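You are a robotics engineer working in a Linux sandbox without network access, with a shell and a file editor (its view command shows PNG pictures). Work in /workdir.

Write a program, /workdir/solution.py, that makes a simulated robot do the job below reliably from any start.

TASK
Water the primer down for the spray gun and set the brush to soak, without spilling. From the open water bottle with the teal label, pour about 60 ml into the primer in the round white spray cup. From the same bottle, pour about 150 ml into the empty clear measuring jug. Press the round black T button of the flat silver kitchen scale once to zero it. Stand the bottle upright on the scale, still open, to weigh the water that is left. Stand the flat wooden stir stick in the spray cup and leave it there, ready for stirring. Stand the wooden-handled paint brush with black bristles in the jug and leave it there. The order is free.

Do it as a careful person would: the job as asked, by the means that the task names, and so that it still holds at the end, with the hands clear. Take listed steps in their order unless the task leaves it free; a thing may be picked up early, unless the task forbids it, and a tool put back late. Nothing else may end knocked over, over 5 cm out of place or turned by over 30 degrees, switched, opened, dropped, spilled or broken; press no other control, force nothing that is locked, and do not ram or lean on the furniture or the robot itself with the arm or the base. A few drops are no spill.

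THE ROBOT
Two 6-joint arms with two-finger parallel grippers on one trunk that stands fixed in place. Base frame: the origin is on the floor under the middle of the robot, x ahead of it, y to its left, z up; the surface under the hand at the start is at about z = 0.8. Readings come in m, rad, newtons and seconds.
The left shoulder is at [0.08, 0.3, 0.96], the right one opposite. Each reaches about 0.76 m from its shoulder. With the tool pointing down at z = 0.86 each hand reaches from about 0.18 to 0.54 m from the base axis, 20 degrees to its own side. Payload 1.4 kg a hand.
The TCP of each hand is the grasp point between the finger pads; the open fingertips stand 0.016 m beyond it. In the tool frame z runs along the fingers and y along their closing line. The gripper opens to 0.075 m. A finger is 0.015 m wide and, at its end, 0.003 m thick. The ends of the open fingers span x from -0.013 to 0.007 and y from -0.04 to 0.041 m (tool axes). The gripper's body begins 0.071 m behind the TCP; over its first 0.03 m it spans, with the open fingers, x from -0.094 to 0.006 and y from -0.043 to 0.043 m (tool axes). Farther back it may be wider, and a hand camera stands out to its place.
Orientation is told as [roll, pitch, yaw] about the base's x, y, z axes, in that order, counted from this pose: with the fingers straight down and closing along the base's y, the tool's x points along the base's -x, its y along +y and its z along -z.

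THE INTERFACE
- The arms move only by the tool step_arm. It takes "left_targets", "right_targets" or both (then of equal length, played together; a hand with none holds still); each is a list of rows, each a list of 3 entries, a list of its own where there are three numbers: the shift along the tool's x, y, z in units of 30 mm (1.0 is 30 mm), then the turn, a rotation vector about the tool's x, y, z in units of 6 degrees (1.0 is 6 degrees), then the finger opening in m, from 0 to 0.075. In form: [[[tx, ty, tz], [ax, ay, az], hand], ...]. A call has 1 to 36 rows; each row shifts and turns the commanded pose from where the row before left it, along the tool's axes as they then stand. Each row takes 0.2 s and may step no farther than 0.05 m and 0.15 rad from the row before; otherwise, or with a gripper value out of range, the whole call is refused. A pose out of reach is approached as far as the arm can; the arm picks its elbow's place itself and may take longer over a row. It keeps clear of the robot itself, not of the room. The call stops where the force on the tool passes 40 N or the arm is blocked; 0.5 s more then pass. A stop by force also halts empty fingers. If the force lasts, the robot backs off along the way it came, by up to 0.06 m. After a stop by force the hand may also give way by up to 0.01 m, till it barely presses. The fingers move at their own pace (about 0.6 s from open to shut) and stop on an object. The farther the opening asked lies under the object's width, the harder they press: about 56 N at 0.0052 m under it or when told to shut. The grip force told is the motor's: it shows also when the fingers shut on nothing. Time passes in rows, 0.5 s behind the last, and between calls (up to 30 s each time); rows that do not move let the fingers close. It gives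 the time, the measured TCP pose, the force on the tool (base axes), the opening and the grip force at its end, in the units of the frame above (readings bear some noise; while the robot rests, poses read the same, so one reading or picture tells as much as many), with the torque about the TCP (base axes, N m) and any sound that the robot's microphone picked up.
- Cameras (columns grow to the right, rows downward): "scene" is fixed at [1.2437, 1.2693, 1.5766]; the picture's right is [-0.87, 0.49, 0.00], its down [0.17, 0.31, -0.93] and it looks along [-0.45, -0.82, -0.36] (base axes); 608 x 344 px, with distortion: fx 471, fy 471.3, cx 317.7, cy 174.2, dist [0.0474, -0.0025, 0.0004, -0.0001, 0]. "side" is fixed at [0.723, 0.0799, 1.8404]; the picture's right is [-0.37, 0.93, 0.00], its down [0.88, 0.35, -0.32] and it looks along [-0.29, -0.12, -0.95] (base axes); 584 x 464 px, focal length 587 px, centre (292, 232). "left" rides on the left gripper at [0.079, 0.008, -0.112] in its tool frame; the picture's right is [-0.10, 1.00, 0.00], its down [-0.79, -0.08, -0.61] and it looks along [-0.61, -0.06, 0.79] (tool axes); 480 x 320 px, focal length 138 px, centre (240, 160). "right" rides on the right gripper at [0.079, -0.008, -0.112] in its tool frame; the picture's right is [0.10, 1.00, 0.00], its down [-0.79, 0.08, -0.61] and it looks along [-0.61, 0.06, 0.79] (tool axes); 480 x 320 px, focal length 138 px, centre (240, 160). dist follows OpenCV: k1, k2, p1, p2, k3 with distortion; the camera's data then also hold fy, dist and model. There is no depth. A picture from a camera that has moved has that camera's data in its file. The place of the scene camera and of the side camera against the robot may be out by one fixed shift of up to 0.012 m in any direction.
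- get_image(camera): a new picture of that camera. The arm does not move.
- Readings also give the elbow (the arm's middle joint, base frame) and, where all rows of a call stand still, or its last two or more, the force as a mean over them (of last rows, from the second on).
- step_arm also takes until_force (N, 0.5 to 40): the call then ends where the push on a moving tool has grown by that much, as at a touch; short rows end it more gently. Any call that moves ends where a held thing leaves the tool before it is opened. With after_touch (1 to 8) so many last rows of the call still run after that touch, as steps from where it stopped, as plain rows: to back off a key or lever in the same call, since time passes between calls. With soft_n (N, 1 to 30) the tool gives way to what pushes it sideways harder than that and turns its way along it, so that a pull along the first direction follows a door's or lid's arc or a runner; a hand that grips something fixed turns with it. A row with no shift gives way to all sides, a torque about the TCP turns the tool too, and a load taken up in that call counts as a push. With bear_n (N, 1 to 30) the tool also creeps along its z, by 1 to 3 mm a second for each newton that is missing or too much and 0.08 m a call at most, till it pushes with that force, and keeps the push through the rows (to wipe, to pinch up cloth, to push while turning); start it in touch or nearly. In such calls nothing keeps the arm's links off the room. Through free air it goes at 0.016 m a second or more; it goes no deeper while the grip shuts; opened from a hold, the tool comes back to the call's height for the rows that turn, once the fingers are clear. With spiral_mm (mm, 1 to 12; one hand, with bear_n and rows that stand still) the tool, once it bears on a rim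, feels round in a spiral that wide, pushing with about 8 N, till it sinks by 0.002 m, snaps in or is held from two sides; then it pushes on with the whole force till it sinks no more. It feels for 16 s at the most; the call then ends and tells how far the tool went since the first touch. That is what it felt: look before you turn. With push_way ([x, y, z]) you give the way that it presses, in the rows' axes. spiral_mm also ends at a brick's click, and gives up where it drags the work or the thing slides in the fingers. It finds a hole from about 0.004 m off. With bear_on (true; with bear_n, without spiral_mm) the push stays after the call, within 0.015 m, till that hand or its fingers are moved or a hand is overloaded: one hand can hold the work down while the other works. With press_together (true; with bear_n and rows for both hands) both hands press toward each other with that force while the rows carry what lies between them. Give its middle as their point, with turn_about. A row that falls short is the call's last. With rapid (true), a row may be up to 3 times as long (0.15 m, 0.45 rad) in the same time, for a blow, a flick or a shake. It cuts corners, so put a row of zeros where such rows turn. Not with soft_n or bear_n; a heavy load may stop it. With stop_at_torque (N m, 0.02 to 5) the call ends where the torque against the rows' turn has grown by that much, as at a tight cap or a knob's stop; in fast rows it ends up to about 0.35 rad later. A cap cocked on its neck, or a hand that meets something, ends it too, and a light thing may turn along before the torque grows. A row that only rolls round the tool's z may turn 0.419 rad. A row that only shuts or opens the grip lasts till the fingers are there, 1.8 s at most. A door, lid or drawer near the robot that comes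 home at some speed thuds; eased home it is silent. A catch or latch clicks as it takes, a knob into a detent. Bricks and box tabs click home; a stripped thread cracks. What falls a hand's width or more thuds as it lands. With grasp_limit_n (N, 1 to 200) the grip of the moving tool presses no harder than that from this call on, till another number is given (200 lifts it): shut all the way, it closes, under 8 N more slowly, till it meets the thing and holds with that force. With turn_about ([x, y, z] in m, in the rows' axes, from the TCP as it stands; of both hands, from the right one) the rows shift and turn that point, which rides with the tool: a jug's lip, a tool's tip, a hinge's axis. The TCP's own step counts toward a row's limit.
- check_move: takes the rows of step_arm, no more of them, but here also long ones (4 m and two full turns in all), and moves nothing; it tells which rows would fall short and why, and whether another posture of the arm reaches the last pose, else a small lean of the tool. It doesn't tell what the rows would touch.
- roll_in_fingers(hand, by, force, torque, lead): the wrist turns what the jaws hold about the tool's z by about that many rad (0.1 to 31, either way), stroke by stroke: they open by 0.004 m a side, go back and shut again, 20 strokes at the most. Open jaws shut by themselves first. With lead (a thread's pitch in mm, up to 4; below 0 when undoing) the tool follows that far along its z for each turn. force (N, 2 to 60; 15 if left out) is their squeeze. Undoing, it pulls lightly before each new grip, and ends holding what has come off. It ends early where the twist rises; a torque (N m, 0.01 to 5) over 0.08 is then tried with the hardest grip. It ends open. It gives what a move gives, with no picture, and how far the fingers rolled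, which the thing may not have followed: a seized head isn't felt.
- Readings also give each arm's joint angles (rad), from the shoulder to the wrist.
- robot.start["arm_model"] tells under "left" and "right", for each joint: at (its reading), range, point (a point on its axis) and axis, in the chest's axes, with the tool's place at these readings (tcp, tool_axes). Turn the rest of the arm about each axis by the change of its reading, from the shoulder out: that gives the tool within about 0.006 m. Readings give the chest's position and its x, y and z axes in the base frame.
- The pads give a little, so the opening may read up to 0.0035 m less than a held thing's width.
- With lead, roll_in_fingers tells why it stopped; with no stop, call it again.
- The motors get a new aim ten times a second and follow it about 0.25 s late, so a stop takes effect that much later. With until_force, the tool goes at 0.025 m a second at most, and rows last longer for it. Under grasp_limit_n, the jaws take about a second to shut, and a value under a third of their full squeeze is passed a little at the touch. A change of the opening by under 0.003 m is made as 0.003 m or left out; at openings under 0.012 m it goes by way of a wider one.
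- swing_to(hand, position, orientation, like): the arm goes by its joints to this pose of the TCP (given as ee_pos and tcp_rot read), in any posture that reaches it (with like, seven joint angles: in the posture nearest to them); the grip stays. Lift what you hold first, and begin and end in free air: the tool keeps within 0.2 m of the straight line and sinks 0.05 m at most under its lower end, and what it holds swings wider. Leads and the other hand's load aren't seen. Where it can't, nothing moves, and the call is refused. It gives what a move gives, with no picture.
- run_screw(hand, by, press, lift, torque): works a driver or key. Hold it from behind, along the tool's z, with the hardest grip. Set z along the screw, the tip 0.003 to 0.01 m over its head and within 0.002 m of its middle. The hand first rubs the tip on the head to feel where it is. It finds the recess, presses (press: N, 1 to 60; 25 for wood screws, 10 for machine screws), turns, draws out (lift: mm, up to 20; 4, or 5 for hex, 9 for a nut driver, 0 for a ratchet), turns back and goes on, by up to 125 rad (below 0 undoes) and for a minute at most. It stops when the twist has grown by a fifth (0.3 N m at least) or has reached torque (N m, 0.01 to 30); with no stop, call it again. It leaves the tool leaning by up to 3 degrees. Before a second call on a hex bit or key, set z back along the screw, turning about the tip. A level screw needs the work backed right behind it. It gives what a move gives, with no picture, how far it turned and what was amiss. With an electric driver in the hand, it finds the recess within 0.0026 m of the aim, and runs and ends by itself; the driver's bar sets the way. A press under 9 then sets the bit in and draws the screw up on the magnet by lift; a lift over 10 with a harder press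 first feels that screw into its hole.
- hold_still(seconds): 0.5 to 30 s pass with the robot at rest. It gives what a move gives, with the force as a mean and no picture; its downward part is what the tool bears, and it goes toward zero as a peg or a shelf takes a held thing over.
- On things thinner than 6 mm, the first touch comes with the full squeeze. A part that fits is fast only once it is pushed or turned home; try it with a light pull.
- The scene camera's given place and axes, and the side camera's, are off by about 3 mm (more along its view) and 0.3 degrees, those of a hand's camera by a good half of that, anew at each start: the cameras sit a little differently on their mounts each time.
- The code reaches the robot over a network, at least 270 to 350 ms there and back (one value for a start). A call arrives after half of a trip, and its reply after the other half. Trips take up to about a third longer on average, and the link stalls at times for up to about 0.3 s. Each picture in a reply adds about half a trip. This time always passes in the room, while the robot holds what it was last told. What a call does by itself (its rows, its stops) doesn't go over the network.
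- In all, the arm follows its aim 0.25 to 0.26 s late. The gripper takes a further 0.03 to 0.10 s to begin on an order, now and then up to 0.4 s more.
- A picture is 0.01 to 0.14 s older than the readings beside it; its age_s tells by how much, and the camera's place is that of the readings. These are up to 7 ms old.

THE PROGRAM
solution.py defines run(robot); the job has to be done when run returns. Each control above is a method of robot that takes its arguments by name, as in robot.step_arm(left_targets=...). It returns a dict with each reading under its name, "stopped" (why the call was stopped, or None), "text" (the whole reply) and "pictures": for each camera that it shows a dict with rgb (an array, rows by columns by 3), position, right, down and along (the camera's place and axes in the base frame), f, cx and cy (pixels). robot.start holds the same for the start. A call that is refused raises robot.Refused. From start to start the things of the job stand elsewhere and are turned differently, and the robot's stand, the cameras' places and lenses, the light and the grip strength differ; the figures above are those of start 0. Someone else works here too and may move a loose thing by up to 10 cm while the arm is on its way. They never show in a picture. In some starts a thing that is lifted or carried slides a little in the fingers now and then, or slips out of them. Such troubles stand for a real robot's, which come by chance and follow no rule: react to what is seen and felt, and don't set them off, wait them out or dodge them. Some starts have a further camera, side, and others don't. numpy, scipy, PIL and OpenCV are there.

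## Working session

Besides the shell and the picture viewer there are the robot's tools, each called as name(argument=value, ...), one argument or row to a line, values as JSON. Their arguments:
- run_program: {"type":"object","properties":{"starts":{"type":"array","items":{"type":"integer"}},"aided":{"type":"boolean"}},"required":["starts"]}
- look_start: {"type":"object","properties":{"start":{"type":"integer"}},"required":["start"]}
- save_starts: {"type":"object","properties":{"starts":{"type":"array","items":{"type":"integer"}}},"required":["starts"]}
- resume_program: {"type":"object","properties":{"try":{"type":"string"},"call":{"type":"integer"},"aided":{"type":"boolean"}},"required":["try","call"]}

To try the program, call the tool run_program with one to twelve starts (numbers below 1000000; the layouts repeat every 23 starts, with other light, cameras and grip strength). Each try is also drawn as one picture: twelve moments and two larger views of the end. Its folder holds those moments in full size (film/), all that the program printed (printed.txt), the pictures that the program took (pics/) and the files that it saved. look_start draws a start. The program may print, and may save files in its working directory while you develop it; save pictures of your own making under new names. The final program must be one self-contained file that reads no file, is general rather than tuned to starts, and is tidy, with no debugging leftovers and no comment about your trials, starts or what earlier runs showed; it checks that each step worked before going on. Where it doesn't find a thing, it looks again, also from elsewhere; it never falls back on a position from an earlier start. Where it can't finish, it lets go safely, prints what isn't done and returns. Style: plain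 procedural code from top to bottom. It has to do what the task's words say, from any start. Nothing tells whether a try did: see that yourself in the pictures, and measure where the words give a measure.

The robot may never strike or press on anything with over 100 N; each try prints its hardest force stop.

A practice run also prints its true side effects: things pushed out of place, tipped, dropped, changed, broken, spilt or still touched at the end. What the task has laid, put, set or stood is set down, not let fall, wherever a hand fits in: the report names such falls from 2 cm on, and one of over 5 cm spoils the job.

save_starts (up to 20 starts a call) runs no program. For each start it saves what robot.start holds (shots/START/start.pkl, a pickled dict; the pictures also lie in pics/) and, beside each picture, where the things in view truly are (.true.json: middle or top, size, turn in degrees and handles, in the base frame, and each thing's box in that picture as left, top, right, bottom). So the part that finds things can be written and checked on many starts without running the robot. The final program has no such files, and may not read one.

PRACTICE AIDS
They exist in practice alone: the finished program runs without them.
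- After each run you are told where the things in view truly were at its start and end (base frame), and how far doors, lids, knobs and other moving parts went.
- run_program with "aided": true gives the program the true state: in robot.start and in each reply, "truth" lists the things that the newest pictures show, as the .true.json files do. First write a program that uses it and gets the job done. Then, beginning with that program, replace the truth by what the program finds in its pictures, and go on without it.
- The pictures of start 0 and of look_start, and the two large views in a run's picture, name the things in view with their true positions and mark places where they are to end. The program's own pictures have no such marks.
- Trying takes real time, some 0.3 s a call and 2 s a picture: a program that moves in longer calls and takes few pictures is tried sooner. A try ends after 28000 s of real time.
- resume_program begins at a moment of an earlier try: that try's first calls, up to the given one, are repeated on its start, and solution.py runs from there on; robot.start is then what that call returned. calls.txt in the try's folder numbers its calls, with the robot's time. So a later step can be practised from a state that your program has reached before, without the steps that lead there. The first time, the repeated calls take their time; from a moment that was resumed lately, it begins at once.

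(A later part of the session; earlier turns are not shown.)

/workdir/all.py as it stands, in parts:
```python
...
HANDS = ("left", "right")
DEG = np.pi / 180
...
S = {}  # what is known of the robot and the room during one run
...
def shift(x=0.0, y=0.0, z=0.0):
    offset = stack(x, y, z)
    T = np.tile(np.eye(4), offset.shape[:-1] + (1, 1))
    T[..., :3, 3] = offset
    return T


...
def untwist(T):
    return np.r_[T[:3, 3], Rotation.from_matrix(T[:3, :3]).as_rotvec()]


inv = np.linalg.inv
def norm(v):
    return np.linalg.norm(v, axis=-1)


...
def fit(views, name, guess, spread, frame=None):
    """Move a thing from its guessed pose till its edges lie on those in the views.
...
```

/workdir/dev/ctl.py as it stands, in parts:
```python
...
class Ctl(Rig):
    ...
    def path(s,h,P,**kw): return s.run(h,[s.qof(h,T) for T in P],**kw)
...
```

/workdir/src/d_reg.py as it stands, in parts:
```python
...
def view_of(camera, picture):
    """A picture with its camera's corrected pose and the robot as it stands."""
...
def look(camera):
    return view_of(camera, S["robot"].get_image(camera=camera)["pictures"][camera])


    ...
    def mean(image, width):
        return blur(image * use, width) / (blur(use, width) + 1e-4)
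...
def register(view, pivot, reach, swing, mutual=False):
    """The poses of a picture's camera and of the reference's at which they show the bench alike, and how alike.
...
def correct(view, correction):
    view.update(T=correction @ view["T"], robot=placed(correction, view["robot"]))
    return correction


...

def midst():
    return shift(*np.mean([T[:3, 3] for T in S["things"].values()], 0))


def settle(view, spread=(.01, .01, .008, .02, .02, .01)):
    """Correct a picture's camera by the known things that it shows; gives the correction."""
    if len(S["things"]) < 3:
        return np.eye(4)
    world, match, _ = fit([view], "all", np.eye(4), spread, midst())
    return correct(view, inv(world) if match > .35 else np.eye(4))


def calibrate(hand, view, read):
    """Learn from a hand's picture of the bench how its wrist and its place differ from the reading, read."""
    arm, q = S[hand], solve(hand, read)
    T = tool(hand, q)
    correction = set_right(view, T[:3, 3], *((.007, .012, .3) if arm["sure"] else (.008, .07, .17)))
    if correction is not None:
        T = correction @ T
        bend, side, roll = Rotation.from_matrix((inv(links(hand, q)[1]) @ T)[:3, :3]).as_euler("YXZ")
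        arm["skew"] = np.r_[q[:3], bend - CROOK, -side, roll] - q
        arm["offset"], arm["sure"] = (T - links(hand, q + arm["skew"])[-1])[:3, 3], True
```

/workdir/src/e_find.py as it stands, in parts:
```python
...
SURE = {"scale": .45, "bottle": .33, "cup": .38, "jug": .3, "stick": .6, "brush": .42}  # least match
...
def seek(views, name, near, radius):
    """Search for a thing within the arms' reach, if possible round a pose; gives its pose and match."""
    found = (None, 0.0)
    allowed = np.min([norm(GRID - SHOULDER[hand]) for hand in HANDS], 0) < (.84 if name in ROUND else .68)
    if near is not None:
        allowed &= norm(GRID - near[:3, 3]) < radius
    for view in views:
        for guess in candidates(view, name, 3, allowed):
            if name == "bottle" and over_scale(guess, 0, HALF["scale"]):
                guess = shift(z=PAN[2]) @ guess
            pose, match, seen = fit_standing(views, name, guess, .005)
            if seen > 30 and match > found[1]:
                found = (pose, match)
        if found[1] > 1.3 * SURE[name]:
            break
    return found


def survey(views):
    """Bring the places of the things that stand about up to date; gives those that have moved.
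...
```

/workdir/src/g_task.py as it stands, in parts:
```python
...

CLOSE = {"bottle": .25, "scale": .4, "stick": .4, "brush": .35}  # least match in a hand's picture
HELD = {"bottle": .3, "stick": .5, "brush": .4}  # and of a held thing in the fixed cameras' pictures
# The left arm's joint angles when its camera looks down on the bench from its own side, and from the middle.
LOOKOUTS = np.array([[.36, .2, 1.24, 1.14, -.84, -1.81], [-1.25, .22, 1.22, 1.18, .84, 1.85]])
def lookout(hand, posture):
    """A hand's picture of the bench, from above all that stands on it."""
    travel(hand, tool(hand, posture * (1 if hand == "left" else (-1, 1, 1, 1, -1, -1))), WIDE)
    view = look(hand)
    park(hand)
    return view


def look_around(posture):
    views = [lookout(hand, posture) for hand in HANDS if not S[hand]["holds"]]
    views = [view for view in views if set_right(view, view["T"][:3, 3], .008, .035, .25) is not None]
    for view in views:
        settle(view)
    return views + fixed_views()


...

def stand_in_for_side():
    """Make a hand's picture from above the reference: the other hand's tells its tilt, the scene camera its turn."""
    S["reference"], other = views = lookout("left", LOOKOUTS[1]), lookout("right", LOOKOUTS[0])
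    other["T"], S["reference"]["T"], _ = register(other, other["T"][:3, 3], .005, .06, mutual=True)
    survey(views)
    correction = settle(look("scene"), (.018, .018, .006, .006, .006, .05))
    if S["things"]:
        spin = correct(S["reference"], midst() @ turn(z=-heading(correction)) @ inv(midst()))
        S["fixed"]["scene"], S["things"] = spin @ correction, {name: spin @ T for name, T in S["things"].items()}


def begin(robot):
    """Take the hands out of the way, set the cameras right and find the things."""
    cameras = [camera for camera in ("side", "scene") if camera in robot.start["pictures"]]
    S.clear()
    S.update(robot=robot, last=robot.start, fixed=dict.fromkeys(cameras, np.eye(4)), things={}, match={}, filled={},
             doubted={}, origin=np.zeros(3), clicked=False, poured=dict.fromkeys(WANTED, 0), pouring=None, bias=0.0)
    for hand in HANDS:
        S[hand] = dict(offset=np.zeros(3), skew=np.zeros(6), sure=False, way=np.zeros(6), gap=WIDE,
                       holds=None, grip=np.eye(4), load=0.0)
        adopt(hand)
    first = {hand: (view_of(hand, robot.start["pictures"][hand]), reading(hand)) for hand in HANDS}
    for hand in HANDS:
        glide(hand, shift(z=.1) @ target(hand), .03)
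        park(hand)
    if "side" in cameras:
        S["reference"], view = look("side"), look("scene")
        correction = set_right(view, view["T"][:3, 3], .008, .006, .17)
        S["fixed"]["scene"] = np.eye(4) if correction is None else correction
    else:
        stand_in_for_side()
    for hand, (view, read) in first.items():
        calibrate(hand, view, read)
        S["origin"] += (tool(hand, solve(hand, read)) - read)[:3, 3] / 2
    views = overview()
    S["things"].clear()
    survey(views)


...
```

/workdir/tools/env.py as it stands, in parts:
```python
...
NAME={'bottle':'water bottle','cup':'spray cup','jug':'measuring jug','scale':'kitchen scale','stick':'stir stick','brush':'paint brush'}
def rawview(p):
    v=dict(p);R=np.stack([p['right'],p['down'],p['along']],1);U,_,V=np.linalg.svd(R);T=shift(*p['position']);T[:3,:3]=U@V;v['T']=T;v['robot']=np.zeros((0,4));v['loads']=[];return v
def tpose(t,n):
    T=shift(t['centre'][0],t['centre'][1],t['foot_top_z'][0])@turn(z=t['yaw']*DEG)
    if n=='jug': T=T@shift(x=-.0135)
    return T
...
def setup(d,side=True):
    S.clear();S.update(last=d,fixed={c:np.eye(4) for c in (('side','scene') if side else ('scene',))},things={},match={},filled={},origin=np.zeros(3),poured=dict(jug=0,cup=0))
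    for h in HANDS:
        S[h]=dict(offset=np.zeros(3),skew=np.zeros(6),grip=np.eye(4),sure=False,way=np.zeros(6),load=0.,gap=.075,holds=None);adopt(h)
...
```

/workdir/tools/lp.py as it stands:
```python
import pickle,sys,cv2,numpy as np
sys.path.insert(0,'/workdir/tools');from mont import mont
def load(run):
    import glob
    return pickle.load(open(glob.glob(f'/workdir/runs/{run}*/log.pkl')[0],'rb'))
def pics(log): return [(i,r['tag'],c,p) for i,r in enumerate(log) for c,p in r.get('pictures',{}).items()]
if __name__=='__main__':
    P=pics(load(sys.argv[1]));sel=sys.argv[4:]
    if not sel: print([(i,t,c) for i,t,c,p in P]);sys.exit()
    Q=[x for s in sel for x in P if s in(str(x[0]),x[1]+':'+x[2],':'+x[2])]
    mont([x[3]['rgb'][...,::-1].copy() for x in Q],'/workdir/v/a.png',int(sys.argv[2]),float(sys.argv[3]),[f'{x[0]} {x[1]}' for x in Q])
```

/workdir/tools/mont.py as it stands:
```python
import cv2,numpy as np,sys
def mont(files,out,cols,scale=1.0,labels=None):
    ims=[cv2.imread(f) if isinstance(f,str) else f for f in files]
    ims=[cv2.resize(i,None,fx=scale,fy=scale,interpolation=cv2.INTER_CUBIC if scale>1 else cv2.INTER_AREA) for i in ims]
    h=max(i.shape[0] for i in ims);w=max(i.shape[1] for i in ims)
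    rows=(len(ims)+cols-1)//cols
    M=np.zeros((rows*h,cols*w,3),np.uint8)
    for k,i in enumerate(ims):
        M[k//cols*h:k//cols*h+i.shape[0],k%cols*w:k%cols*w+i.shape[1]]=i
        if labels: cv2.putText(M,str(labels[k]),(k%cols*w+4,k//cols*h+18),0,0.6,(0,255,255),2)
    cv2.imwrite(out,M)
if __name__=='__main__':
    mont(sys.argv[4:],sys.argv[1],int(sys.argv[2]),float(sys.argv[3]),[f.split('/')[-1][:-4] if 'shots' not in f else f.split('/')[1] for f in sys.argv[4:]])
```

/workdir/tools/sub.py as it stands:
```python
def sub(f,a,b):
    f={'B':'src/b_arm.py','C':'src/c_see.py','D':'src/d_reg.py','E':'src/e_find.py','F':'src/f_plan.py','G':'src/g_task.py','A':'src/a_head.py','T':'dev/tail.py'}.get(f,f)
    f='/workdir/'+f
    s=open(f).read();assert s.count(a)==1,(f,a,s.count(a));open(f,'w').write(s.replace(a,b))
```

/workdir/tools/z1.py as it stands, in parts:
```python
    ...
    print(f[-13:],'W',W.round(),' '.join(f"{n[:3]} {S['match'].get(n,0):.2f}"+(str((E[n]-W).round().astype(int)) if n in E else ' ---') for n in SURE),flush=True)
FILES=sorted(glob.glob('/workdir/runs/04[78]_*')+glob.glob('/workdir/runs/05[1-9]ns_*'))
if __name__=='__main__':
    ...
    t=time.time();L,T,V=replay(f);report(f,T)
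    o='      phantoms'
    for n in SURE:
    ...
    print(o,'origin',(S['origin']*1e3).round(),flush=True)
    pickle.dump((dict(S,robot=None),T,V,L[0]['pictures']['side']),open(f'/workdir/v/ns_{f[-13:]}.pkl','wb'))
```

```bash
cd /workdir; grep -vE "^ *plan|> park|^ *[lr] #.*at \[ ?0.29 " runs/050_start5220/out.txt | head -110 | cut -c1-175
```

```text
> begin #1 t=None real=0
   l #1 n=8 at [0.399 0.3   0.988] err [0 0 0] [ 0.   0.2 -0.1] op 0.075 0.0 F [-4.4, -0.2, -3.5]
   r #4 n=8 at [ 0.399 -0.3    0.986] err [-3  0  0] [-0.   0.2  0.1] op 0.075 0.0 F [-4.9, 0.5, -2.6]
 > lookout left #7 t=18.1 real=18
    l #8 n=40 at [ 0.33  -0.032  1.181] err [-1 -1 -3] [ 0.9  0.4 -0.1] op 0.075 0.0 F [1.1, -1.1, 1.4]
 > lookout right #13 t=39.3 real=36
    r #13 n=23 at [ 0.486 -0.298  1.185] err [-1 -1 -2] [0.1 0.5 0. ] op 0.075 0.0 F [0.3, -1.6, 0.6]
 reg right14 q=0.53 [ 5 -4  4] [ 2.6  3.1 -1.3]
 survey sca 0.61/86>0.61[ 2 19] bot 0.49/123>0.49[19 18] cup 0.51/107>0.51[7 8] jug 0.27/119>0.27 sti 0.89/91>0.89[ 6 12] bru 0.38/74>0.63 ['scale', 'bottle', 'cup', 'stick']
 fit all q=0.58
 settle scene17 [ 9 35 18] [ 0.3  0.3 -1.8]
 reg left0 q=0.34 [-9 -4  4] [0.2 1.4 6.5]
 cal left None [-5  9  1] [ 1.5  0.1 -6.5] q=0.34
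 reg right0 q=0.36 [15 -8  5] [0.9 2.  1.2]
 cal right None [20 -6  1] [ 2.   0.9 -1.2] q=0.36
 > lookout left #18 t=51.8 real=198
    l #18 n=23 at [0.482 0.309 1.185] err [-1  1 -2] [-0.1  0.7  0. ] op 0.075 0.0 F [-0.2, 1.9, 0.9]
 > lookout right #22 t=98.0 real=208
    r #22 n=23 at [ 0.5   -0.301  1.184] err [ 0 -1 -3] [ 0.1  0.8 -0.1] op 0.075 0.0 F [-1.2, 0.1, -0.7]
 reg left19 q=0.54 [-12  12  21] [ 1.2 -3.3 -0.2]
 reg right23 q=0.52 [-1 -3  3] [ 1.5  2.1 -0.6]
 fit all q=0.58
 settle left19 [  0 -12  -3] [-0.4  0.1  0.3]
 fit all q=0.66
 settle right23 [-18  18  10] [1.  1.4 0. ]
 survey sca 0.57/109>0.57[ 0 17] bot 0.57/193>0.57[15 22] cup 0.49/162>0.49[12  9] jug 0.28/213>0.28 sti 0.88/155>0.88[11  7] bru 0.38/132>0.44[7 7] ['scale', 'bottle', 'cup',
> zero_scale #27 t=110.5 real=397
   l #27 n=19 at [0.506 0.139 0.906] err [-3  0  1] [0.3 0.3 0. ] op 0.0 34.9 F [-9.0, 3.8, -1.5]
 survey sca 0.22/37[ 0 17] bot 0.66/80[15 22] cup 0.64/52[12  9] jug 0.36/89 sti 0.90/61[11  7] bru 0.49/69[7 7] 
 reg left29 q=0.53 [ 6 12  5] [-0.3  0.7 -1.3]
 cal left None [ 2 20  6] [ 1.9 -0.6 -5.3] q=0.53
 fit scale left29 q=0.65 w=73 moved [-3  3  0] [0.  0.  1.1] | vs truth [-3 20  0] tilt 0.0/0
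   l #30 n=8 at [0.504 0.14  0.861] err [ 0  0 -1] [ 0.  -0.1 -0.3] op 0.0 34.3 F [0.0, 0.7, -0.1]
 reg left31 q=0.47 [0 0 0] [-0.   0.7 -0.2]
 cal left None [ 3 19  4] [ 2.5 -0.9 -5.2] q=0.47
 fit scale left31 q=0.68 w=69 moved [-1 -2  0] [ 0.   0.  -0.4] | vs truth [-4 18  0] tilt 0.0/0
   l #32 n=4 at [0.503 0.139 0.844] err [-1 -1 -1] [-0.   0.1 -0.3] op 0.0 34.4 F [1.7, -0.5, 1.6]
 ! 33 ['heard: click']
   l #33 n=8 at [0.503 0.139 0.829] err [-1 -1 11] [-0.2 -0.2 -0.3] op 0.0 34.7 F [3.9, -0.7, 8.7]
   l #34 n=9 at [0.503 0.139 0.896] err [-2  0 -1] [ 0.4  0.4 -0.1] op 0.0 35.1 F [0.0, 0.3, -3.0]
> take_bottle #35 t=162.7 real=441
   l #35 n=16 at [0.68  0.117 0.967] err [-1  0 -4] [ 0.1  0.4 -0.1] op 0.075 0.0 F [9.9, -2.8, -2.4]
 survey sca 0.17/36[-4 18] bot 0.66/80[15 22] cup 0.64/52[12  9] jug 0.34/89 sti 0.90/61[11  7] bru 0.50/69[7 7] 
 fit bottle left37 q=0.19 w=137 moved [ 5 14 11] [-0.2 -0.1  0. ] | vs truth [20 36 11] tilt 0.2/0
 TROUBLE the bottle is not seen where it was
> recover #38 t=167.3 real=449
 > lookout left #40 t=176.5 real=456
    l #40 n=24 at [0.487 0.315 1.189] err [ 0  0 -3] [-0.1  0.7  0.2] op 0.075 0.0 F [-6.5, -4.5, -5.7]
 > lookout right #44 t=189.8 real=466
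    r #44 n=23 at [ 0.5   -0.301  1.184] err [ 1 -2 -3] [-0.2  0.5 -0.2] op 0.075 0.0 F [-4.3, 2.4, -3.8]
 reg left41 q=0.55 [-16   6  19] [ 1.6 -3.1  0.9]
 reg right45 q=0.53 [-4 -2  3] [ 1.5  1.8 -0.7]
 fit all q=0.50
 settle left41 [  2 -15  -9] [-0.5 -0.1 -0.1]
 fit all q=0.56
 settle right45 [-36   6  25] [0.5 2.7 0.5]
 survey sca 0.59/110>0.59[-1 17] bot 0.56/194>0.56[15 22] cup 0.50/160>0.50[12 10] jug 0.32/213>0.32 sti 0.88/156[11  7] bru 0.46/129>0.46[7 8] 
> take_bottle #49 t=202.4 real=502
   l #49 n=25 at [0.68  0.117 0.967] err [-1 -2  2] [-0.1 -0.1 -0.4] op 0.075 0.1 F [-3.5, 1.0, 1.5]
 survey sca 0.20/37[-1 17] bot 0.66/80[15 22] cup 0.64/52[12 10] jug 0.33/89 sti 0.91/61[11  7] bru 0.49/69[7 8] 
 fit bottle left51 q=0.26 w=137 moved [ 5  9 11] [-0.  0.  0.] | vs truth [20 31 11] tilt 0.1/0
   l #52 n=8 at [0.727 0.101 0.931] err [-1 -1  2] [-0.1 -0.  -0.2] op 0.075 0.0 F [-12.1, 2.9, 1.7]
 fit bottle left53 q=0.17 w=153 moved [-1  0  4] [-0.1 -0.   0. ] | vs truth [11 22  4] tilt 0.1/0
   l #54 n=9 at [0.784 0.083 0.925] err [ 0 -1  5] [-0.3 -0.5 -0.6] op 0.075 0.1 F [-10.2, 2.8, 0.7]
   l #55 n=1 at [0.784 0.083 0.925] err [ 0 -2  2] [-0.   0.  -0.5] op 0.058 6.0 F [-12.2, 3.3, 1.6]
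   l #56 n=3 at [0.784 0.083 0.925] err [ 0 -2  3] [-0.1 -0.1 -0.4] op 0.0565 8.6 F [-8.6, 2.9, 1.0]
 ! 57 ['stopped in row 5 (left hand): the held thing left the tool; the commanded pose is now the measured one']
 TROUBLE the arm was stopped: stopped in row 5 (left hand): the held thing left the tool; the commanded pose is now the measured one
> recover #58 t=244.6 real=602
   l #58 n=1 at [0.789 0.079 0.954] err [0 0 0] [ 0.   0.1 -0.1] op 0.0583 0.0 F [-3.7, 0.0, -0.7]
   l #59 n=19 at [0.704 0.107 1.098] err [-1  3  2] [-0.1 -0.5  0.2] op 0.0583 0.2 F [5.5, -3.4, 0.1]
 > lookout left #62 t=257.8 real=674
    l #62 n=24 at [0.483 0.306 1.178] err [ 0  0 -2] [ 0.2  0.6 -0.1] op 0.075 0.0 F [-3.7, -2.3, -2.8]
 > lookout right #66 t=270.9 real=706
    r #66 n=23 at [ 0.5   -0.301  1.184] err [ 0 -1 -1] [ 0.2  0.6 -0.2] op 0.075 0.1 F [-4.1, 2.0, -4.9]
 reg left63 q=0.32 [-10   7   8] [ 0.7 -3.2  1.3]
 reg right67 q=0.52 [-5 -4 -1] [ 1.7  1.7 -0.6]
 fit all q=0.45
 settle left63 [3 9 0] [ 0.1 -0.2 -0.6]
 fit all q=0.44
 settle right67 [-29   4  22] [0.1 2.2 0.3]
 survey sca 0.62/110>0.62[ 1 15] bot -0.00/194>0.09[-135   16] cup 0.53/160>0.53[12 11] jug 0.30/213>0.30 sti 0.89/155[11  7] bru 0.46/131>0.46[7 8] 
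 survey sca 0.62/110[ 1 15] bot 0.03/191>0.18 cup 0.53/160[12 11] jug 0.30/213 sti 0.89/155[11  7] bru 0.46/131[7 8] 
> lookout left #71 t=283.5 real=775
   l #71 n=24 at [0.483 0.306 1.178] err [ 0  1 -2] [-0.   0.5 -0. ] op 0.075 0.1 F [-3.6, -2.9, -5.1]
> lookout right #75 t=330.0 real=847
   r #75 n=23 at [ 0.5   -0.301  1.184] err [ 0 -1 -2] [ 0.3  0.8 -0.3] op 0.075 0.0 F [-6.7, 5.1, -6.6]
reg left72 q=0.32 [-9  8 10] [ 0.8 -3.1  1.1]
reg right76 q=0.53 [-2 -4  1] [ 1.8  2.  -0.6]
fit all q=0.55
settle left72 [-2  3 -1] [-0.1  0.1 -0.6]
fit all q=0.58
settle right76 [-28   3  21] [-0.2  2.1  0.2]
survey sca 0.63/110[ 1 15] bot 0.01/192>0.22 cup 0.53/160[12 11] jug 0.30/213 sti 0.89/155[11  7] bru 0.46/130[7 8] 
> lookout left #80 t=342.7 real=903
   l #81 n=38 at [ 0.326 -0.015  1.167] err [ 0 -1 -2] [ 0.5  0.1 -0.2] op 0.075 0.1 F [0.5, -0.9, 1.1]
> lookout right #86 t=379.0 real=951
   r #87 n=40 at [0.348 0.023 1.177] err [ 0 -1 -3] [-0.5  0.5 -0.2] op 0.075 0.1 F [0.1, -5.8, -4.8]
reg left82 q=0.87 [  1 -25  12] [ 3.3 -0.6  0.9]
reg right88 q=0.82 [-16  -9   3] [ 1.2 -1.3  0.3]
fit all q=0.56
settle left82 [-5 -8  1] [-1.   0.7 -0.6]
fit all q=0.54
settle right88 [ 14   3 -12] [-0.8 -0.6 -1.3]
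survey sca 0.53/114>0.53[ 1 11] bot 0.13/205>0.14 cup 0.56/156[12 11] jug 0.30/218 sti 0.90/154[11  7] bru 0.53/124[10  8] 
> recover #93 t=400.1 real=1013
 > lookout left #93 t=400.1 real=1013
    l #93 n=24 at [0.483 0.306 1.178] err [ 0  0 -2] [-0.3  0.7 -0. ] op 0.075 0.0 F [-3.1, -1.6, -3.2]
 > lookout right #97 t=436.8 real=1063
    r #97 n=23 at [ 0.5   -0.301  1.184] err [ 0 -1 -1] [ 0.   0.4 -0.1] op 0.075 0.1 F [-0.8, -0.3, -0.3]
```

```bash
cd /workdir && awk '/> stand_in stick/{f=1} f' runs/050_start5220/out.txt | grep -vE "^ *plan|fit all|settle" | head -40 | cut -c1-175; echo; grep -E "survey" runs/050_start5227/out.txt | head -5 | cut -c1-175; echo;  grep -E "survey|TROUBLE" runs/050_start4806/out.txt | head -12 | cut -c1-175; echo; grep -nE "survey|TROUBLE|^> " runs/050_start4815/out.txt | sed -n '1,200p' | grep -B3 -A6 "jug is not seen" | cut -c1-175
```

```text
> stand_in stick cup #205 t=918.2 real=1958
 > take_flat stick cup #205 t=918.2 real=1958
  > pick right stick #205 t=918.2 real=1959
   ! 205 ['right hand out of reach, approached as far as the arm can: row 16 (row 16: the arm would meet the other arm; short by 0.026 m and 0.122 rad)']
     r #205 n=27 at [ 0.456 -0.211  0.876] err [-58 -24 214] [-12.  -35.4  38.7] op 0.044 0.0 F [-1.5, -1.5, -0.1]
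   survey sca 0.20/37[ 3 10] bot 0.18/114[-528 -438] cup 0.64/52[12 11] jug 0.38/89 sti 0.91/61[11  7] bru 0.48/69[7 8] 
   reg right207 q=0.49 [-2 -4 -1] [ 0.9  1.  -0.7]
   cal right None [ 19 -11  -2] [2.9 1.3 0. ] q=0.49
   fit stick right207 q=1.11 w=47 moved [-3 -9  0] [0. 0. 1.] | vs truth [ 8 -1  0] tilt 0.0/0
     r #208 n=6 at [ 0.455 -0.219  0.841] err [-36 -25 217] [-12.  -34.9  38.4] op 0.044 0.1 F [-0.2, 0.6, 1.7]
   reg right209 q=0.51 [ 2  3 -2] [0.4 0.  0.1]
   cal right None [20 -9 -4] [2.9 1.7 0.1] q=0.51
   fit stick right209 q=1.13 w=46 moved [1 1 0] [0. 0. 0.] | vs truth [ 9 -1  0] tilt 0.0/0
     r #210 n=7 at [ 0.456 -0.218  0.809] err [-17 -27 223] [-11.7 -35.   38.3] op 0.044 0.2 F [1.0, 0.7, 1.9]
     r #211 n=1 at [ 0.456 -0.218  0.594] err [-17 -27 220] [-11.8 -35.   38.3] op 0.0 29.5 F [1.9, 0.5, 1.6]
     r #212 n=3 at [ 0.456 -0.218  0.594] err [-17 -27 220] [-11.8 -35.   38.3] op 0.0 29.3 F [1.4, 0.7, 2.0]
     r #213 n=1 at [ 0.456 -0.218  0.594] err [-16 -27 220] [-11.9 -35.   38.3] op 0.0442 0.1 F [1.9, 0.6, 1.7]
   TROUBLE the fingers missed the stick
  TROUBLE the fingers missed the stick
 TROUBLE the fingers missed the stick
> recover #214 t=936.6 real=1984
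 ! 214 ['left hand out of reach, approached as far as the arm can: row 7 (row 7: the arm would meet the other arm; short by 0.008 m and 0.0 rad)']
   l #214 n=24 at [ 0.352 -0.306  1.125] err [  32  -56 -178] [ 0.8  0.1 -0.3] op 0.075 0.1 F [6.5, -13.6, -2.6]
 > park left #215 t=939.1 real=1988
  ! 215 ['left hand out of reach, approached as far as the arm can: row 1 (row 1: the arm would meet the other arm; short by 0.005 m and 0.0 rad)']
  ! 216 ['left hand out of reach, approached as far as the arm can: row 1 (row 1: the arm would meet the other arm; short by 0.005 m and 0.017 rad)']
    l #216 n=38 at [0.29 0.45 1.05] err [  94 -812 -102] [-14.1 -59.2 -88. ] op 0.075 0.1 F [3.6, -7.6, -1.8]
> recover #217 t=941.3 real=1992
 > park left #217 t=941.3 real=1992
    l #217 n=3 at [0.29 0.45 1.05] err [  94 -812 -101] [-14.2 -59.2 -88.1] op 0.075 0.1 F [4.1, -7.4, -1.2]
> recover #218 t=943.3 real=1995
 > park left #218 t=943.3 real=1995
    l #218 n=3 at [0.29 0.45 1.05] err [  94 -812 -101] [-14.2 -59.2 -88.1] op 0.075 0.1 F [3.8, -7.7, -1.5]
> recover #219 t=945.4 real=1998
 > park left #219 t=945.4 real=1998
    l #219 n=3 at [0.29 0.45 1.05] err [  94 -812 -101] [-14.1 -59.3 -88. ] op 0.075 0.0 F [4.1, -7.6, -1.4]
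> recover #220 t=947.4 real=2001
 > park left #220 t=947.4 real=2001
    l #220 n=3 at [0.29 0.45 1.05] err [  94 -812 -101] [-14.1 -59.3 -88. ] op 0.075 0.1 F [4.4, -6.7, -1.8]
> recover #221 t=949.5 real=2004

 survey sca 0.44/86>0.44 bot 0.47/113>0.48[63 45] cup 0.40/104>0.40[39 28] jug 0.09/114>0.16 sti 0.75/104>0.76[38 -2] bru 0.51/64>0.51[45 13] ['bottle', 'cup', 'stick', 'brush
 survey sca 0.42/103>0.60[-2 14] bot 0.15/155>0.36[-2  9] cup 0.29/109>0.32 jug 0.09/80>0.17 sti 0.42/103>0.42 bru 0.28/109>0.33 ['scale', 'bottle']
 survey sca 0.60/107[-2 14] bot 0.37/148[-2 10] cup 0.29/109>0.32 jug 0.07/141>0.17 sti 0.42/104>0.42 bru 0.36/87>0.36 
 survey sca 0.48/123>0.48[-2 14] bot 0.34/207[-2 13] cup 0.30/160>0.30[39 31] jug 0.07/98>0.15 sti 0.52/136>0.52 bru 0.47/119>0.47[45 16] ['cup', 'brush']
 survey sca 0.59/106>0.59[-2 14] bot 0.39/148>0.39[-2 11] cup 0.26/109>0.29[39 31] jug 0.10/139>0.17 sti 0.42/104>0.42 bru 0.27/60>0.39[45 16] 

 survey sca 0.63/86>0.63[14  9] bot 0.51/123>0.51[27  5] cup 0.48/108>0.48[12  0] jug 0.28/116>0.28 sti 0.90/90>0.90[8 5] bru 0.42/93>0.42 ['scale', 'bottle', 'cup', 'stick']
 survey sca 0.83/134>0.83[21  8] bot 0.52/209>0.52[26 -3] cup 0.34/167>0.37[ -72 -581] jug 0.11/186>0.14 sti 0.66/142>0.66[ 4 12] bru 0.35/102>0.38 ['scale', 'bottle', 'cup', 
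 survey sca 0.83/104[21  8] bot 0.60/157[27 -1] cup 0.37/34[ -72 -581] jug 0.13/118>0.19 sti 0.59/84>0.59[ 4 12] bru 0.21/46>0.43[-39  86] ['brush']
 survey sca 0.79/137[21  8] bot 0.63/221[27 -1] cup 0.14/110>0.15[ -72 -581] jug 0.21/189>0.21 sti 0.71/131[ 5 12] bru 0.26/92>0.49[-9  9] ['brush']
 TROUBLE the jug is nowhere to be seen
 survey sca 0.84/104>0.84[22  8] bot 0.60/157>0.60[27 -1] cup 0.37/34[ -72 -581] jug 0.12/119>0.19 sti 0.61/84>0.61[ 6 11] bru 0.36/54>0.41[-9  9] 
 survey sca 0.84/104[22  8] bot 0.60/157[27 -1] cup 0.32/109>0.37 jug 0.12/119>0.19 sti 0.61/84[ 6 11] bru 0.36/54>0.41[-9  9] 
 survey sca 0.81/136[22 10] bot 0.58/211[27 -1] cup 0.35/167>0.37[ -72 -581] jug 0.16/184>0.16 sti 0.69/138[ 6 11] bru 0.42/102>0.48[-8 21] ['cup']
 survey sca 0.78/138[21  9] bot 0.62/221[27 -1] cup 0.13/109>0.16[ -72 -581] jug 0.22/190>0.22 sti 0.71/134[ 6 11] bru 0.51/94[-8 22] 
 TROUBLE the jug is nowhere to be seen
 survey sca 0.82/135>0.82[21  9] bot 0.58/211>0.59[27 -1] cup 0.37/34[ -72 -581] jug 0.17/184>0.17 sti 0.69/139>0.70[ 6 11] bru 0.47/100>0.47[-6 22] 
 survey sca 0.82/135[21  9] bot 0.58/211[27 -1] cup 0.34/167>0.37[ -72 -581] jug 0.17/184>0.17 sti 0.69/139[ 6 11] bru 0.47/100[-6 22] ['cup']

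513:   survey sca 0.81/61[ 1 14] bot 0.62/121[-2  5] cup 0.64/64[5 9] jug 0.19/71 bru 0.35/43[ 2 12] 
548:   survey sca 0.83/61[ 1 14] bot 0.62/121[-2  5] cup 0.65/64[5 9] jug 0.15/71 bru 0.34/44[ 7 10] 
574: survey sca 0.82/61[ 1 14] bot 0.62/121[-2  5] cup 0.59/64[5 9] jug 0.21/71 
575: TROUBLE the jug is not seen where it was
576:> recover #237 t=784.8 real=1780
590: survey sca 0.73/111>0.73[ 1 14] bot 0.60/197>0.60[-1  7] cup 0.44/135>0.44[5 9] jug 0.08/136>0.41 ['jug']
591:> stand_in brush jug #245 t=811.4 real=1832
595: survey sca 0.82/61[ 1 14] bot 0.62/121[-1  7] cup 0.59/64[5 9] jug 0.44/70 
656:> lookout left #267 t=883.9 real=1920
660:> lookout right #271 t=905.0 real=1935
```

```bash
cd /workdir && cat > tools/z4.py <<'E'
# scene-alone detection on saved starts: true vs phantom
from env import *
R={n:[] for n in SURE}
F=sorted(glob.glob('/workdir/runs/04[0378]_*')+glob.glob('/workdir/runs/0[45][09]_*'));F=sorted(set(F))[int(sys.argv[1])::2]
for f in F:
    L=pickle.load(open(f+'/log.pkl','rb'))
    if not L[0]['tr'] or len(L[0]['tr'])<6: continue
    j=next(j for j,r in enumerate(L) if r['tag']=='get_image' and 'scene' in r['pictures'])
    setup(L[0]);S['last']=L[j]['read'];v=view_of('scene',L[j]['pictures']['scene']);o=f[-13:];E=[]
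    for n in SURE:
        T=tpose(L[0]['tr'][NAME[n]],n);p,q=seek([v],n,None,0);e=(p-T)[:2,3]*1e3 if p is not None else np.array([999,999])
        o+=f' {n[:3]} {q:.2f}{e.round().astype(int)!s:11s}'+('*' if norm(e)>50 else ' ')
    print(o,flush=True)
E
(python tools/z4.py 0 > v/o1.txt &  python tools/z4.py 1 > v/o2.txt; wait); cat v/o1.txt v/o2.txt | sort
```

```text
043_start4607 sca 0.86[-2 15]      bot 0.71[-2 13]      cup 0.32[ 179 -253]* jug 0.21[-154  214]* sti 0.00[999 999]  * bru 0.00[999 999]  *
043_start4613 sca 0.92[-1 17]      bot 0.78[-5 14]      cup 0.70[ 1 21]      jug 0.36[-2 20]      sti 0.86[ 0 18]      bru 0.60[-1 34]     
043_start4618 sca 0.84[ 12 -11]    bot 0.70[ 3 -4]      cup 0.85[13 -8]      jug 0.36[7 0]        sti 0.50[   7 -200]* bru 0.42[ 3 -2]     
043_start4623 sca 0.91[0 2]        bot 0.70[-3  4]      cup 0.73[2 6]        jug 0.47[-3  8]      sti 0.42[0 4]        bru 0.65[-4 12]     
043_start4626 sca 0.70[26  8]      bot 0.59[15  8]      cup 0.64[22 14]      jug 0.25[18 13]      sti 0.72[25 15]      bru 0.53[27 33]     
043_start4628 sca 0.69[ 24 -19]    bot 0.68[ 15 -11]    cup 0.71[ 20 -13]    jug 0.34[19 -4]      sti 0.84[25 -8]      bru 0.59[16 -5]     
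043_start4632 sca 0.88[4 3]        bot 0.80[ 0 -2]      cup 0.53[ 1 -2]      jug 0.31[-4 -4]      sti 0.77[-3 -2]      bru 0.30[335 -64]  *
043_start4639 sca 0.71[22  2]      bot 0.71[13  4]      cup 0.62[16  3]      jug 0.43[12  1]      sti 0.69[ 18 -45]    bru 0.51[17 18]     
043_start4645 sca 0.93[ 5 17]      bot 0.71[ 0 15]      cup 0.66[ 6 22]      jug 0.29[-247  523]* sti 0.91[ 5 19]      bru 0.55[ 5 37]     
043_start4650 sca 0.67[10 -2]      bot 0.68[1 3]        cup 0.74[7 1]        jug 0.58[2 5]        sti 0.65[-132 -398]* bru 0.57[-9  7]     
047_start4618 sca 0.84[ 12 -11]    bot 0.70[ 3 -4]      cup 0.84[13 -8]      jug 0.35[6 0]        sti 0.50[   7 -200]* bru 0.41[ 3 -3]     
047_start4626 sca 0.71[26  8]      bot 0.59[15  8]      cup 0.64[22 14]      jug 0.25[18 13]      sti 0.72[25 16]      bru 0.53[27 33]     
047_start4632 sca 0.87[4 3]        bot 0.80[ 0 -2]      cup 0.53[ 1 -2]      jug 0.32[-4 -4]      sti 0.76[-3 -2]      bru 0.30[335 -64]  *
047_start4645 sca 0.92[ 5 17]      bot 0.71[ 0 15]      cup 0.67[ 6 22]      jug 0.28[-247  523]* sti 0.91[ 5 19]      bru 0.55[ 6 37]     
048_start4645 sca 0.92[ 5 17]      bot 0.71[ 0 15]      cup 0.67[ 6 22]      jug 0.28[-247  523]* sti 0.91[ 5 19]      bru 0.56[ 6 37]     
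048_start4800 sca 0.63[23  8]      bot 0.69[9 9]        cup 0.71[15 12]      jug 0.44[14 18]      sti 0.73[ 19 -36]    bru 0.51[22 28]     
048_start4803 sca 0.94[-2 12]      bot 0.68[-5 10]      cup 0.56[ 0 15]      jug 0.25[-264  430]* sti 0.87[-2  8]      bru 0.39[ -2 593]  *
048_start4806 sca 0.98[-2  9]      bot 0.58[-4  9]      cup 0.35[ 243 -530]* jug 0.29[124 264]  * sti 0.93[-1  8]      bru 0.47[-1 26]     
048_start4811 sca 0.88[16 15]      bot 0.67[10 14]      cup 0.57[15 18]      jug 0.25[162 -99]  * sti 0.69[14 13]      bru 0.00[999 999]  *
048_start4815 sca 0.75[ 4 19]      bot 0.63[-3 18]      cup 0.67[ 6 26]      jug 0.29[ 1 30]      sti 0.95[ 7 17]      bru 0.32[114 120]  *
049_start5200 sca 0.74[16 17]      bot 0.69[ 4 15]      cup 0.79[12 22]      jug 0.42[ 5 19]      sti 0.67[14 18]      bru 0.55[12 38]     
049_start5201 sca 0.81[10 11]      bot 0.57[ 5 10]      cup 0.61[10 14]      jug 0.26[ 6 17]      sti 0.84[11 11]      bru 0.52[11 29]     
049_start5202 sca 0.70[10  0]      bot 0.67[1 4]        cup 0.60[5 2]        jug 0.46[4 6]        sti 0.57[ 110 -320]* bru 0.61[0 6]       
049_start5205 sca 0.72[28 -3]      bot 0.76[18  1]      cup 0.46[27  1]      jug 0.42[23  4]      sti 0.58[ 149 -307]* bru 0.35[ 5 16]     
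049_start5206 sca 0.62[ 28 -10]    bot 0.69[14 -5]      cup 0.69[26 -7]      jug 0.38[-298 -164]* sti 0.68[ -29 -451]* bru 0.46[ 35 265]  *
049_start5210 sca 0.68[21 23]      bot 0.51[-1 16]      cup 0.74[15 30]      jug 0.27[15 44]      sti 0.51[18 80]    * bru 0.21[110 403]  *
049_start5211 sca 0.88[14 11]      bot 0.73[ 9 13]      cup 0.76[17 16]      jug 0.37[16 21]      sti 0.81[17 11]      bru 0.56[20 30]     
049_start5214 sca 0.93[4 2]        bot 0.22[-507  171]* cup 0.64[2 2]        jug 0.52[0 3]        sti 0.69[2 4]        bru 0.52[-7  6]     
049_start5216 sca 0.93[ 8 17]      bot 0.71[ 1 10]      cup 0.71[ 6 16]      jug 0.28[ 6 20]      sti 0.73[ 6 15]      bru 0.59[ 1 21]     
049_start5219 sca 0.54[ -33 -536]* bot 0.64[ 7 -1]      cup 0.66[17 -5]      jug 0.43[18  0]      sti 0.69[21 -6]      bru 0.47[4 0]       
050_start4800 sca 0.63[23  8]      bot 0.69[9 9]        cup 0.71[15 12]      jug 0.44[14 18]      sti 0.73[ 19 -36]    bru 0.51[22 29]     
050_start4806 sca 0.98[-2  9]      bot 0.58[-4  9]      cup 0.35[ 243 -530]* jug 0.29[124 263]  * sti 0.93[-1  8]      bru 0.47[-1 26]     
050_start4811 sca 0.88[16 15]      bot 0.67[10 14]      cup 0.57[15 18]      jug 0.25[162 -99]  * sti 0.69[14 13]      bru 0.00[999 999]  *
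050_start4815 sca 0.76[ 4 19]      bot 0.63[-3 18]      cup 0.67[ 6 26]      jug 0.29[ 1 29]      sti 0.94[ 7 17]      bru 0.32[114 120]  *
050_start5220 sca 0.40[ -48 -402]* bot 0.66[  2 -16]    cup 0.82[  7 -25]    jug 0.38[-342  587]* sti 0.92[  8 -22]    bru 0.00[999 999]  *
050_start5227 sca 0.93[-2 14]      bot 0.62[-3 12]      cup 0.32[ -77 -533]* jug 0.26[117 125]  * sti 0.83[ 0 12]      bru 0.21[ 12 419]  *
050_start5232 sca 0.86[ 3 11]      bot 0.77[0 9]        cup 0.70[ 4 14]      jug 0.43[ 4 16]      sti 0.97[ 2 10]      bru 0.50[ 4 24]     
050_start5240 sca 0.89[7 1]        bot 0.72[3 3]        cup 0.52[10  2]      jug 0.51[7 7]        sti 0.50[10  4]      bru 0.56[5 6]       
```

```bash
cd /workdir && cp -r src /tmp/src_v7 && python - <<'E'
import sys,re
sys.path.insert(0,'tools')
from sub import sub
s=open('src/d_reg.py').read()
a=s.index('def midst():');b=s.index('def calibrate(')
s=s[:a]+'''def settle(view, swing):
    """Correct a hand's picture from above by the known things that it shows; its turn may be off by swing."""
    if len(S["things"]) < 2:
        return
    middle = shift(*np.mean([T[:3, 3] for T in S["things"].values()], 0))
    for pivot, spread in ((view["T"], np.repeat([.01, swing], 3)), (middle, (.005, .005, .008, .02, .02, .01))):
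        world, match, _ = fit([view], "all", np.eye(4), spread, pivot)
        if match > .3:
            correct(view, inv(world))


'''+s[b:]
open('src/d_reg.py','w').write(s)
s=open('src/g_task.py').read()
a=s.index('def stand_in_for_side():');b=s.index('def begin(')
s=s[:a]+'''def stand_in_for_side():
    """Make a hand's picture from above the reference, set right by what the scene camera shows plainly."""
    views, scene = [lookout("left", LOOKOUTS[1]), lookout("right", LOOKOUTS[0])], look("scene")
    for name in SURE:
        pose, match = seek([scene], name, None, None)
        if match > PLAIN * SURE[name]:
            S["things"][name] = pose
    for swing in (.06, .02, .01):
        for view in views:
            settle(view, swing)
        survey(views + [scene])
    S["reference"] = views[0]


'''+s[b:]
s=s.replace("        settle(view)\n    return views","        settle(view, .015)\n    return views")
open('src/g_task.py','w').write(s)
sub('E',"if found[1] > 1.3 * SURE[name]:","if found[1] > PLAIN * SURE[name]:")
sub('E',"  # least match\n","  # least match\nPLAIN = 1.3  # so many times that, a match is beyond doubt\n")
s=open('tools/z1.py').read()
a=s.index("    o='      phantoms'");b=s.index("    pickle.dump")
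s=s[:a]+"""    setup2=dict(S);side=dict(rawview(L[0]['pictures']['side']));ref=S['reference'];S['reference']=side
    P,_,q=register(ref,ref['T'][:3,3],.015,.02);S['reference']=ref
    print('      ref vs side',round(q,2),((ref['T']-P)[:3,3]*1e3).round(),(untwist(ref['T']@inv(P))[3:]/DEG).round(1),'origin',(S['origin']*1e3).round(),[S[h]['sure'] for h in HANDS],f'{time.time()-t:.0f}s',flush=True)
"""+s[b:]
s=s.replace("glob.glob('/workdir/runs/05[1-9]ns_*')","glob.glob('/workdir/runs/050_*')")
s=s.replace("FILES=sorted(","FILES=sorted(f for f in ").replace("050_*'))","050_*') if f[-13:] not in('047_start4645','048_start4800','048_start4811','048_start4815'))")
open('tools/z1.py','w').write(s)
E
grep -n FILES tools/z1.py; (python tools/z1.py 0 > v/o1.txt 2>&1 &  python tools/z1.py 1 > v/o2.txt 2>&1; wait); cat v/o1.txt v/o2.txt
```

```text
16:FILES=sorted(f for f in glob.glob('/workdir/runs/04[78]_*')+glob.glob('/workdir/runs/050_*') if f[-13:] not in('047_start4645','048_start4800','048_start4811','048_start4815'))
18:  for f in FILES[int(sys.argv[1])::2]:
Still running in the background as job /tmp/bash_jobs.1000/e21697ad8bda (pid 14532).
```

```bash
cd /workdir && cat v/o1.txt v/o2.txt
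```

```text
047_start4618 W [13. -7.] sca 0.75[-1 -4] bot 0.63[-8  1] cup 0.78[ 0 -1] jug 0.31[-4  6] sti 0.77[2 0] bru 0.52[3 5]
      ref vs side 0.61 [ 23. -14.  -5.] [0.  0.2 0.5] origin [11. -7.  3.] [True, True] 123s
047_start4632 W [0. 2.] sca 0.80[4 0] bot 0.73[ 0 -3] cup 0.53[ 1 -2] jug 0.30[-1  1] sti 0.83[0 2] bru 0.54[-3  4]
      ref vs side 0.64 [2. 1. 1.] [ 0.5  0.3 -0.6] origin [ 5.  2. -2.] [True, True] 122s
048_start4803 W [-2. 11.] sca 0.89[ 0 -1] bot 0.65[-2  0] cup 0.54[-1  0] jug 0.28[-2  5] sti 0.94[0 1] bru 0.45[1 3]
      ref vs side 0.61 [-1.  3. -2.] [ 0.5 -0.  -0. ] origin [ 1. 15. -0.] [True, True] 124s
050_start4800 W [21. 12.] sca 0.70[ 1 -5] bot 0.70[-11  -3] cup 0.65[-5  0] jug 0.35[-7  8] sti 0.85[0 3] bru 0.54[ 0 10]
      ref vs side 0.67 [ 25.  17. -10.] [ 0.2 -0.3 -0.1] origin [17.  7. -3.] [True, True] 99s
050_start4811 W [15. 16.] sca 0.86[ 1 -1] bot 0.67[-4  0] cup 0.53[-1  0] jug 0.25[0 5] sti 0.90[0 1] bru 0.45[1 4]
      ref vs side 0.6 [ 9. 15. -3.] [ 0.4 -0.1 -0.2] origin [15. 12. -2.] [True, True] 151s
050_start5220 W [  6. -23.] sca 0.62[-4 -4] bot 0.55[-4  4] cup 0.64[0 0] jug 0.32[0 4] sti 0.92[2 0] bru 0.44[3 1]
      ref vs side 0.49 [-10. -13.  -9.] [-1.3 -1.3  0.9] origin [  2. -14.   1.] [True, True] 124s
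050_start5232 W [ 3. 11.] sca 0.80[ 0 -1] bot 0.72[-2 -2] cup 0.63[0 1] jug 0.34[1 4] sti 1.00[0 0] bru 0.56[ 2 10]
      ref vs side 0.59 [ 9.  7. -1.] [0.2 0.2 0.1] origin [ 6. 11. -1.] [True, True] 79s
047_start4626 W [25. 11.] sca 0.74[ 1 -4] bot 0.59[-9 -1] cup 0.57[-4  1] jug 0.31[-6  5] sti 0.85[0 0] bru 0.51[ 2 20]
      ref vs side 0.59 [20. 12. -7.] [ 0.5 -0.2 -0.3] origin [16. 11.  1.] [True, True] 111s
048_start4645 W [ 5. 20.] sca 0.91[ 0 -3] bot 0.61[-4 -3] cup 0.52[-1  0] jug 0.29[-3  4] sti 0.91[0 0] bru 0.50[ 2 17]
      ref vs side 0.52 [ 1. 25. -3.] [ 0.2 -0.3 -0.2] origin [10.  9. -1.] [True, True] 100s
048_start4806 W [-2.  9.] sca 0.92[ 0 -1] bot 0.56[-1  0] cup 0.41[0 0] jug 0.29[-1  5] sti 0.91[1 0] bru 0.49[ 1 16]
      ref vs side 0.54 [ 1.  3. -4.] [ 0.6 -0.4  0.3] origin [1. 6. 2.] [True, True] 132s
050_start4806 W [-2.  9.] sca 0.93[ 0 -1] bot 0.56[-2  0] cup 0.41[0 0] jug 0.29[-2  5] sti 0.91[1 0] bru 0.49[ 2 14]
      ref vs side 0.51 [ 1.  4. -4.] [ 0.4 -0.3  0.3] origin [ 4. 10. -4.] [True, True] 129s
050_start4815 W [ 4. 22.] sca 0.80[ 0 -3] bot 0.60[-6  0] cup 0.54[0 2] jug 0.30[-2  8] sti 0.94[ 3 -3] bru 0.52[ 6 12]
      ref vs side 0.65 [14. 24. -6.] [-0.4  0.3  0.1] origin [10. 15. -7.] [True, True] 123s
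050_start5227 W [-1. 13.] sca 0.84[0 0] bot 0.65[-2  0] cup 0.48[ 0 -1] jug 0.27[1 5] sti 0.92[1 0] bru 0.51[1 3]
      ref vs side 0.47 [-2.  4. -4.] [ 0.7 -0.4  0. ] origin [ 4. 11. -3.] [True, True] 159s
050_start5240 W [7. 2.] sca 0.86[ 0 -1] bot 0.67[-2  0] cup 0.50[0 0] jug 0.40[0 5] sti 0.76[1 2] bru 0.56[0 4]
      ref vs side 0.54 [ 5.  0. -2.] [ 0.1 -0.3 -0.2] origin [12.  4. -2.] [True, True] 77s
```

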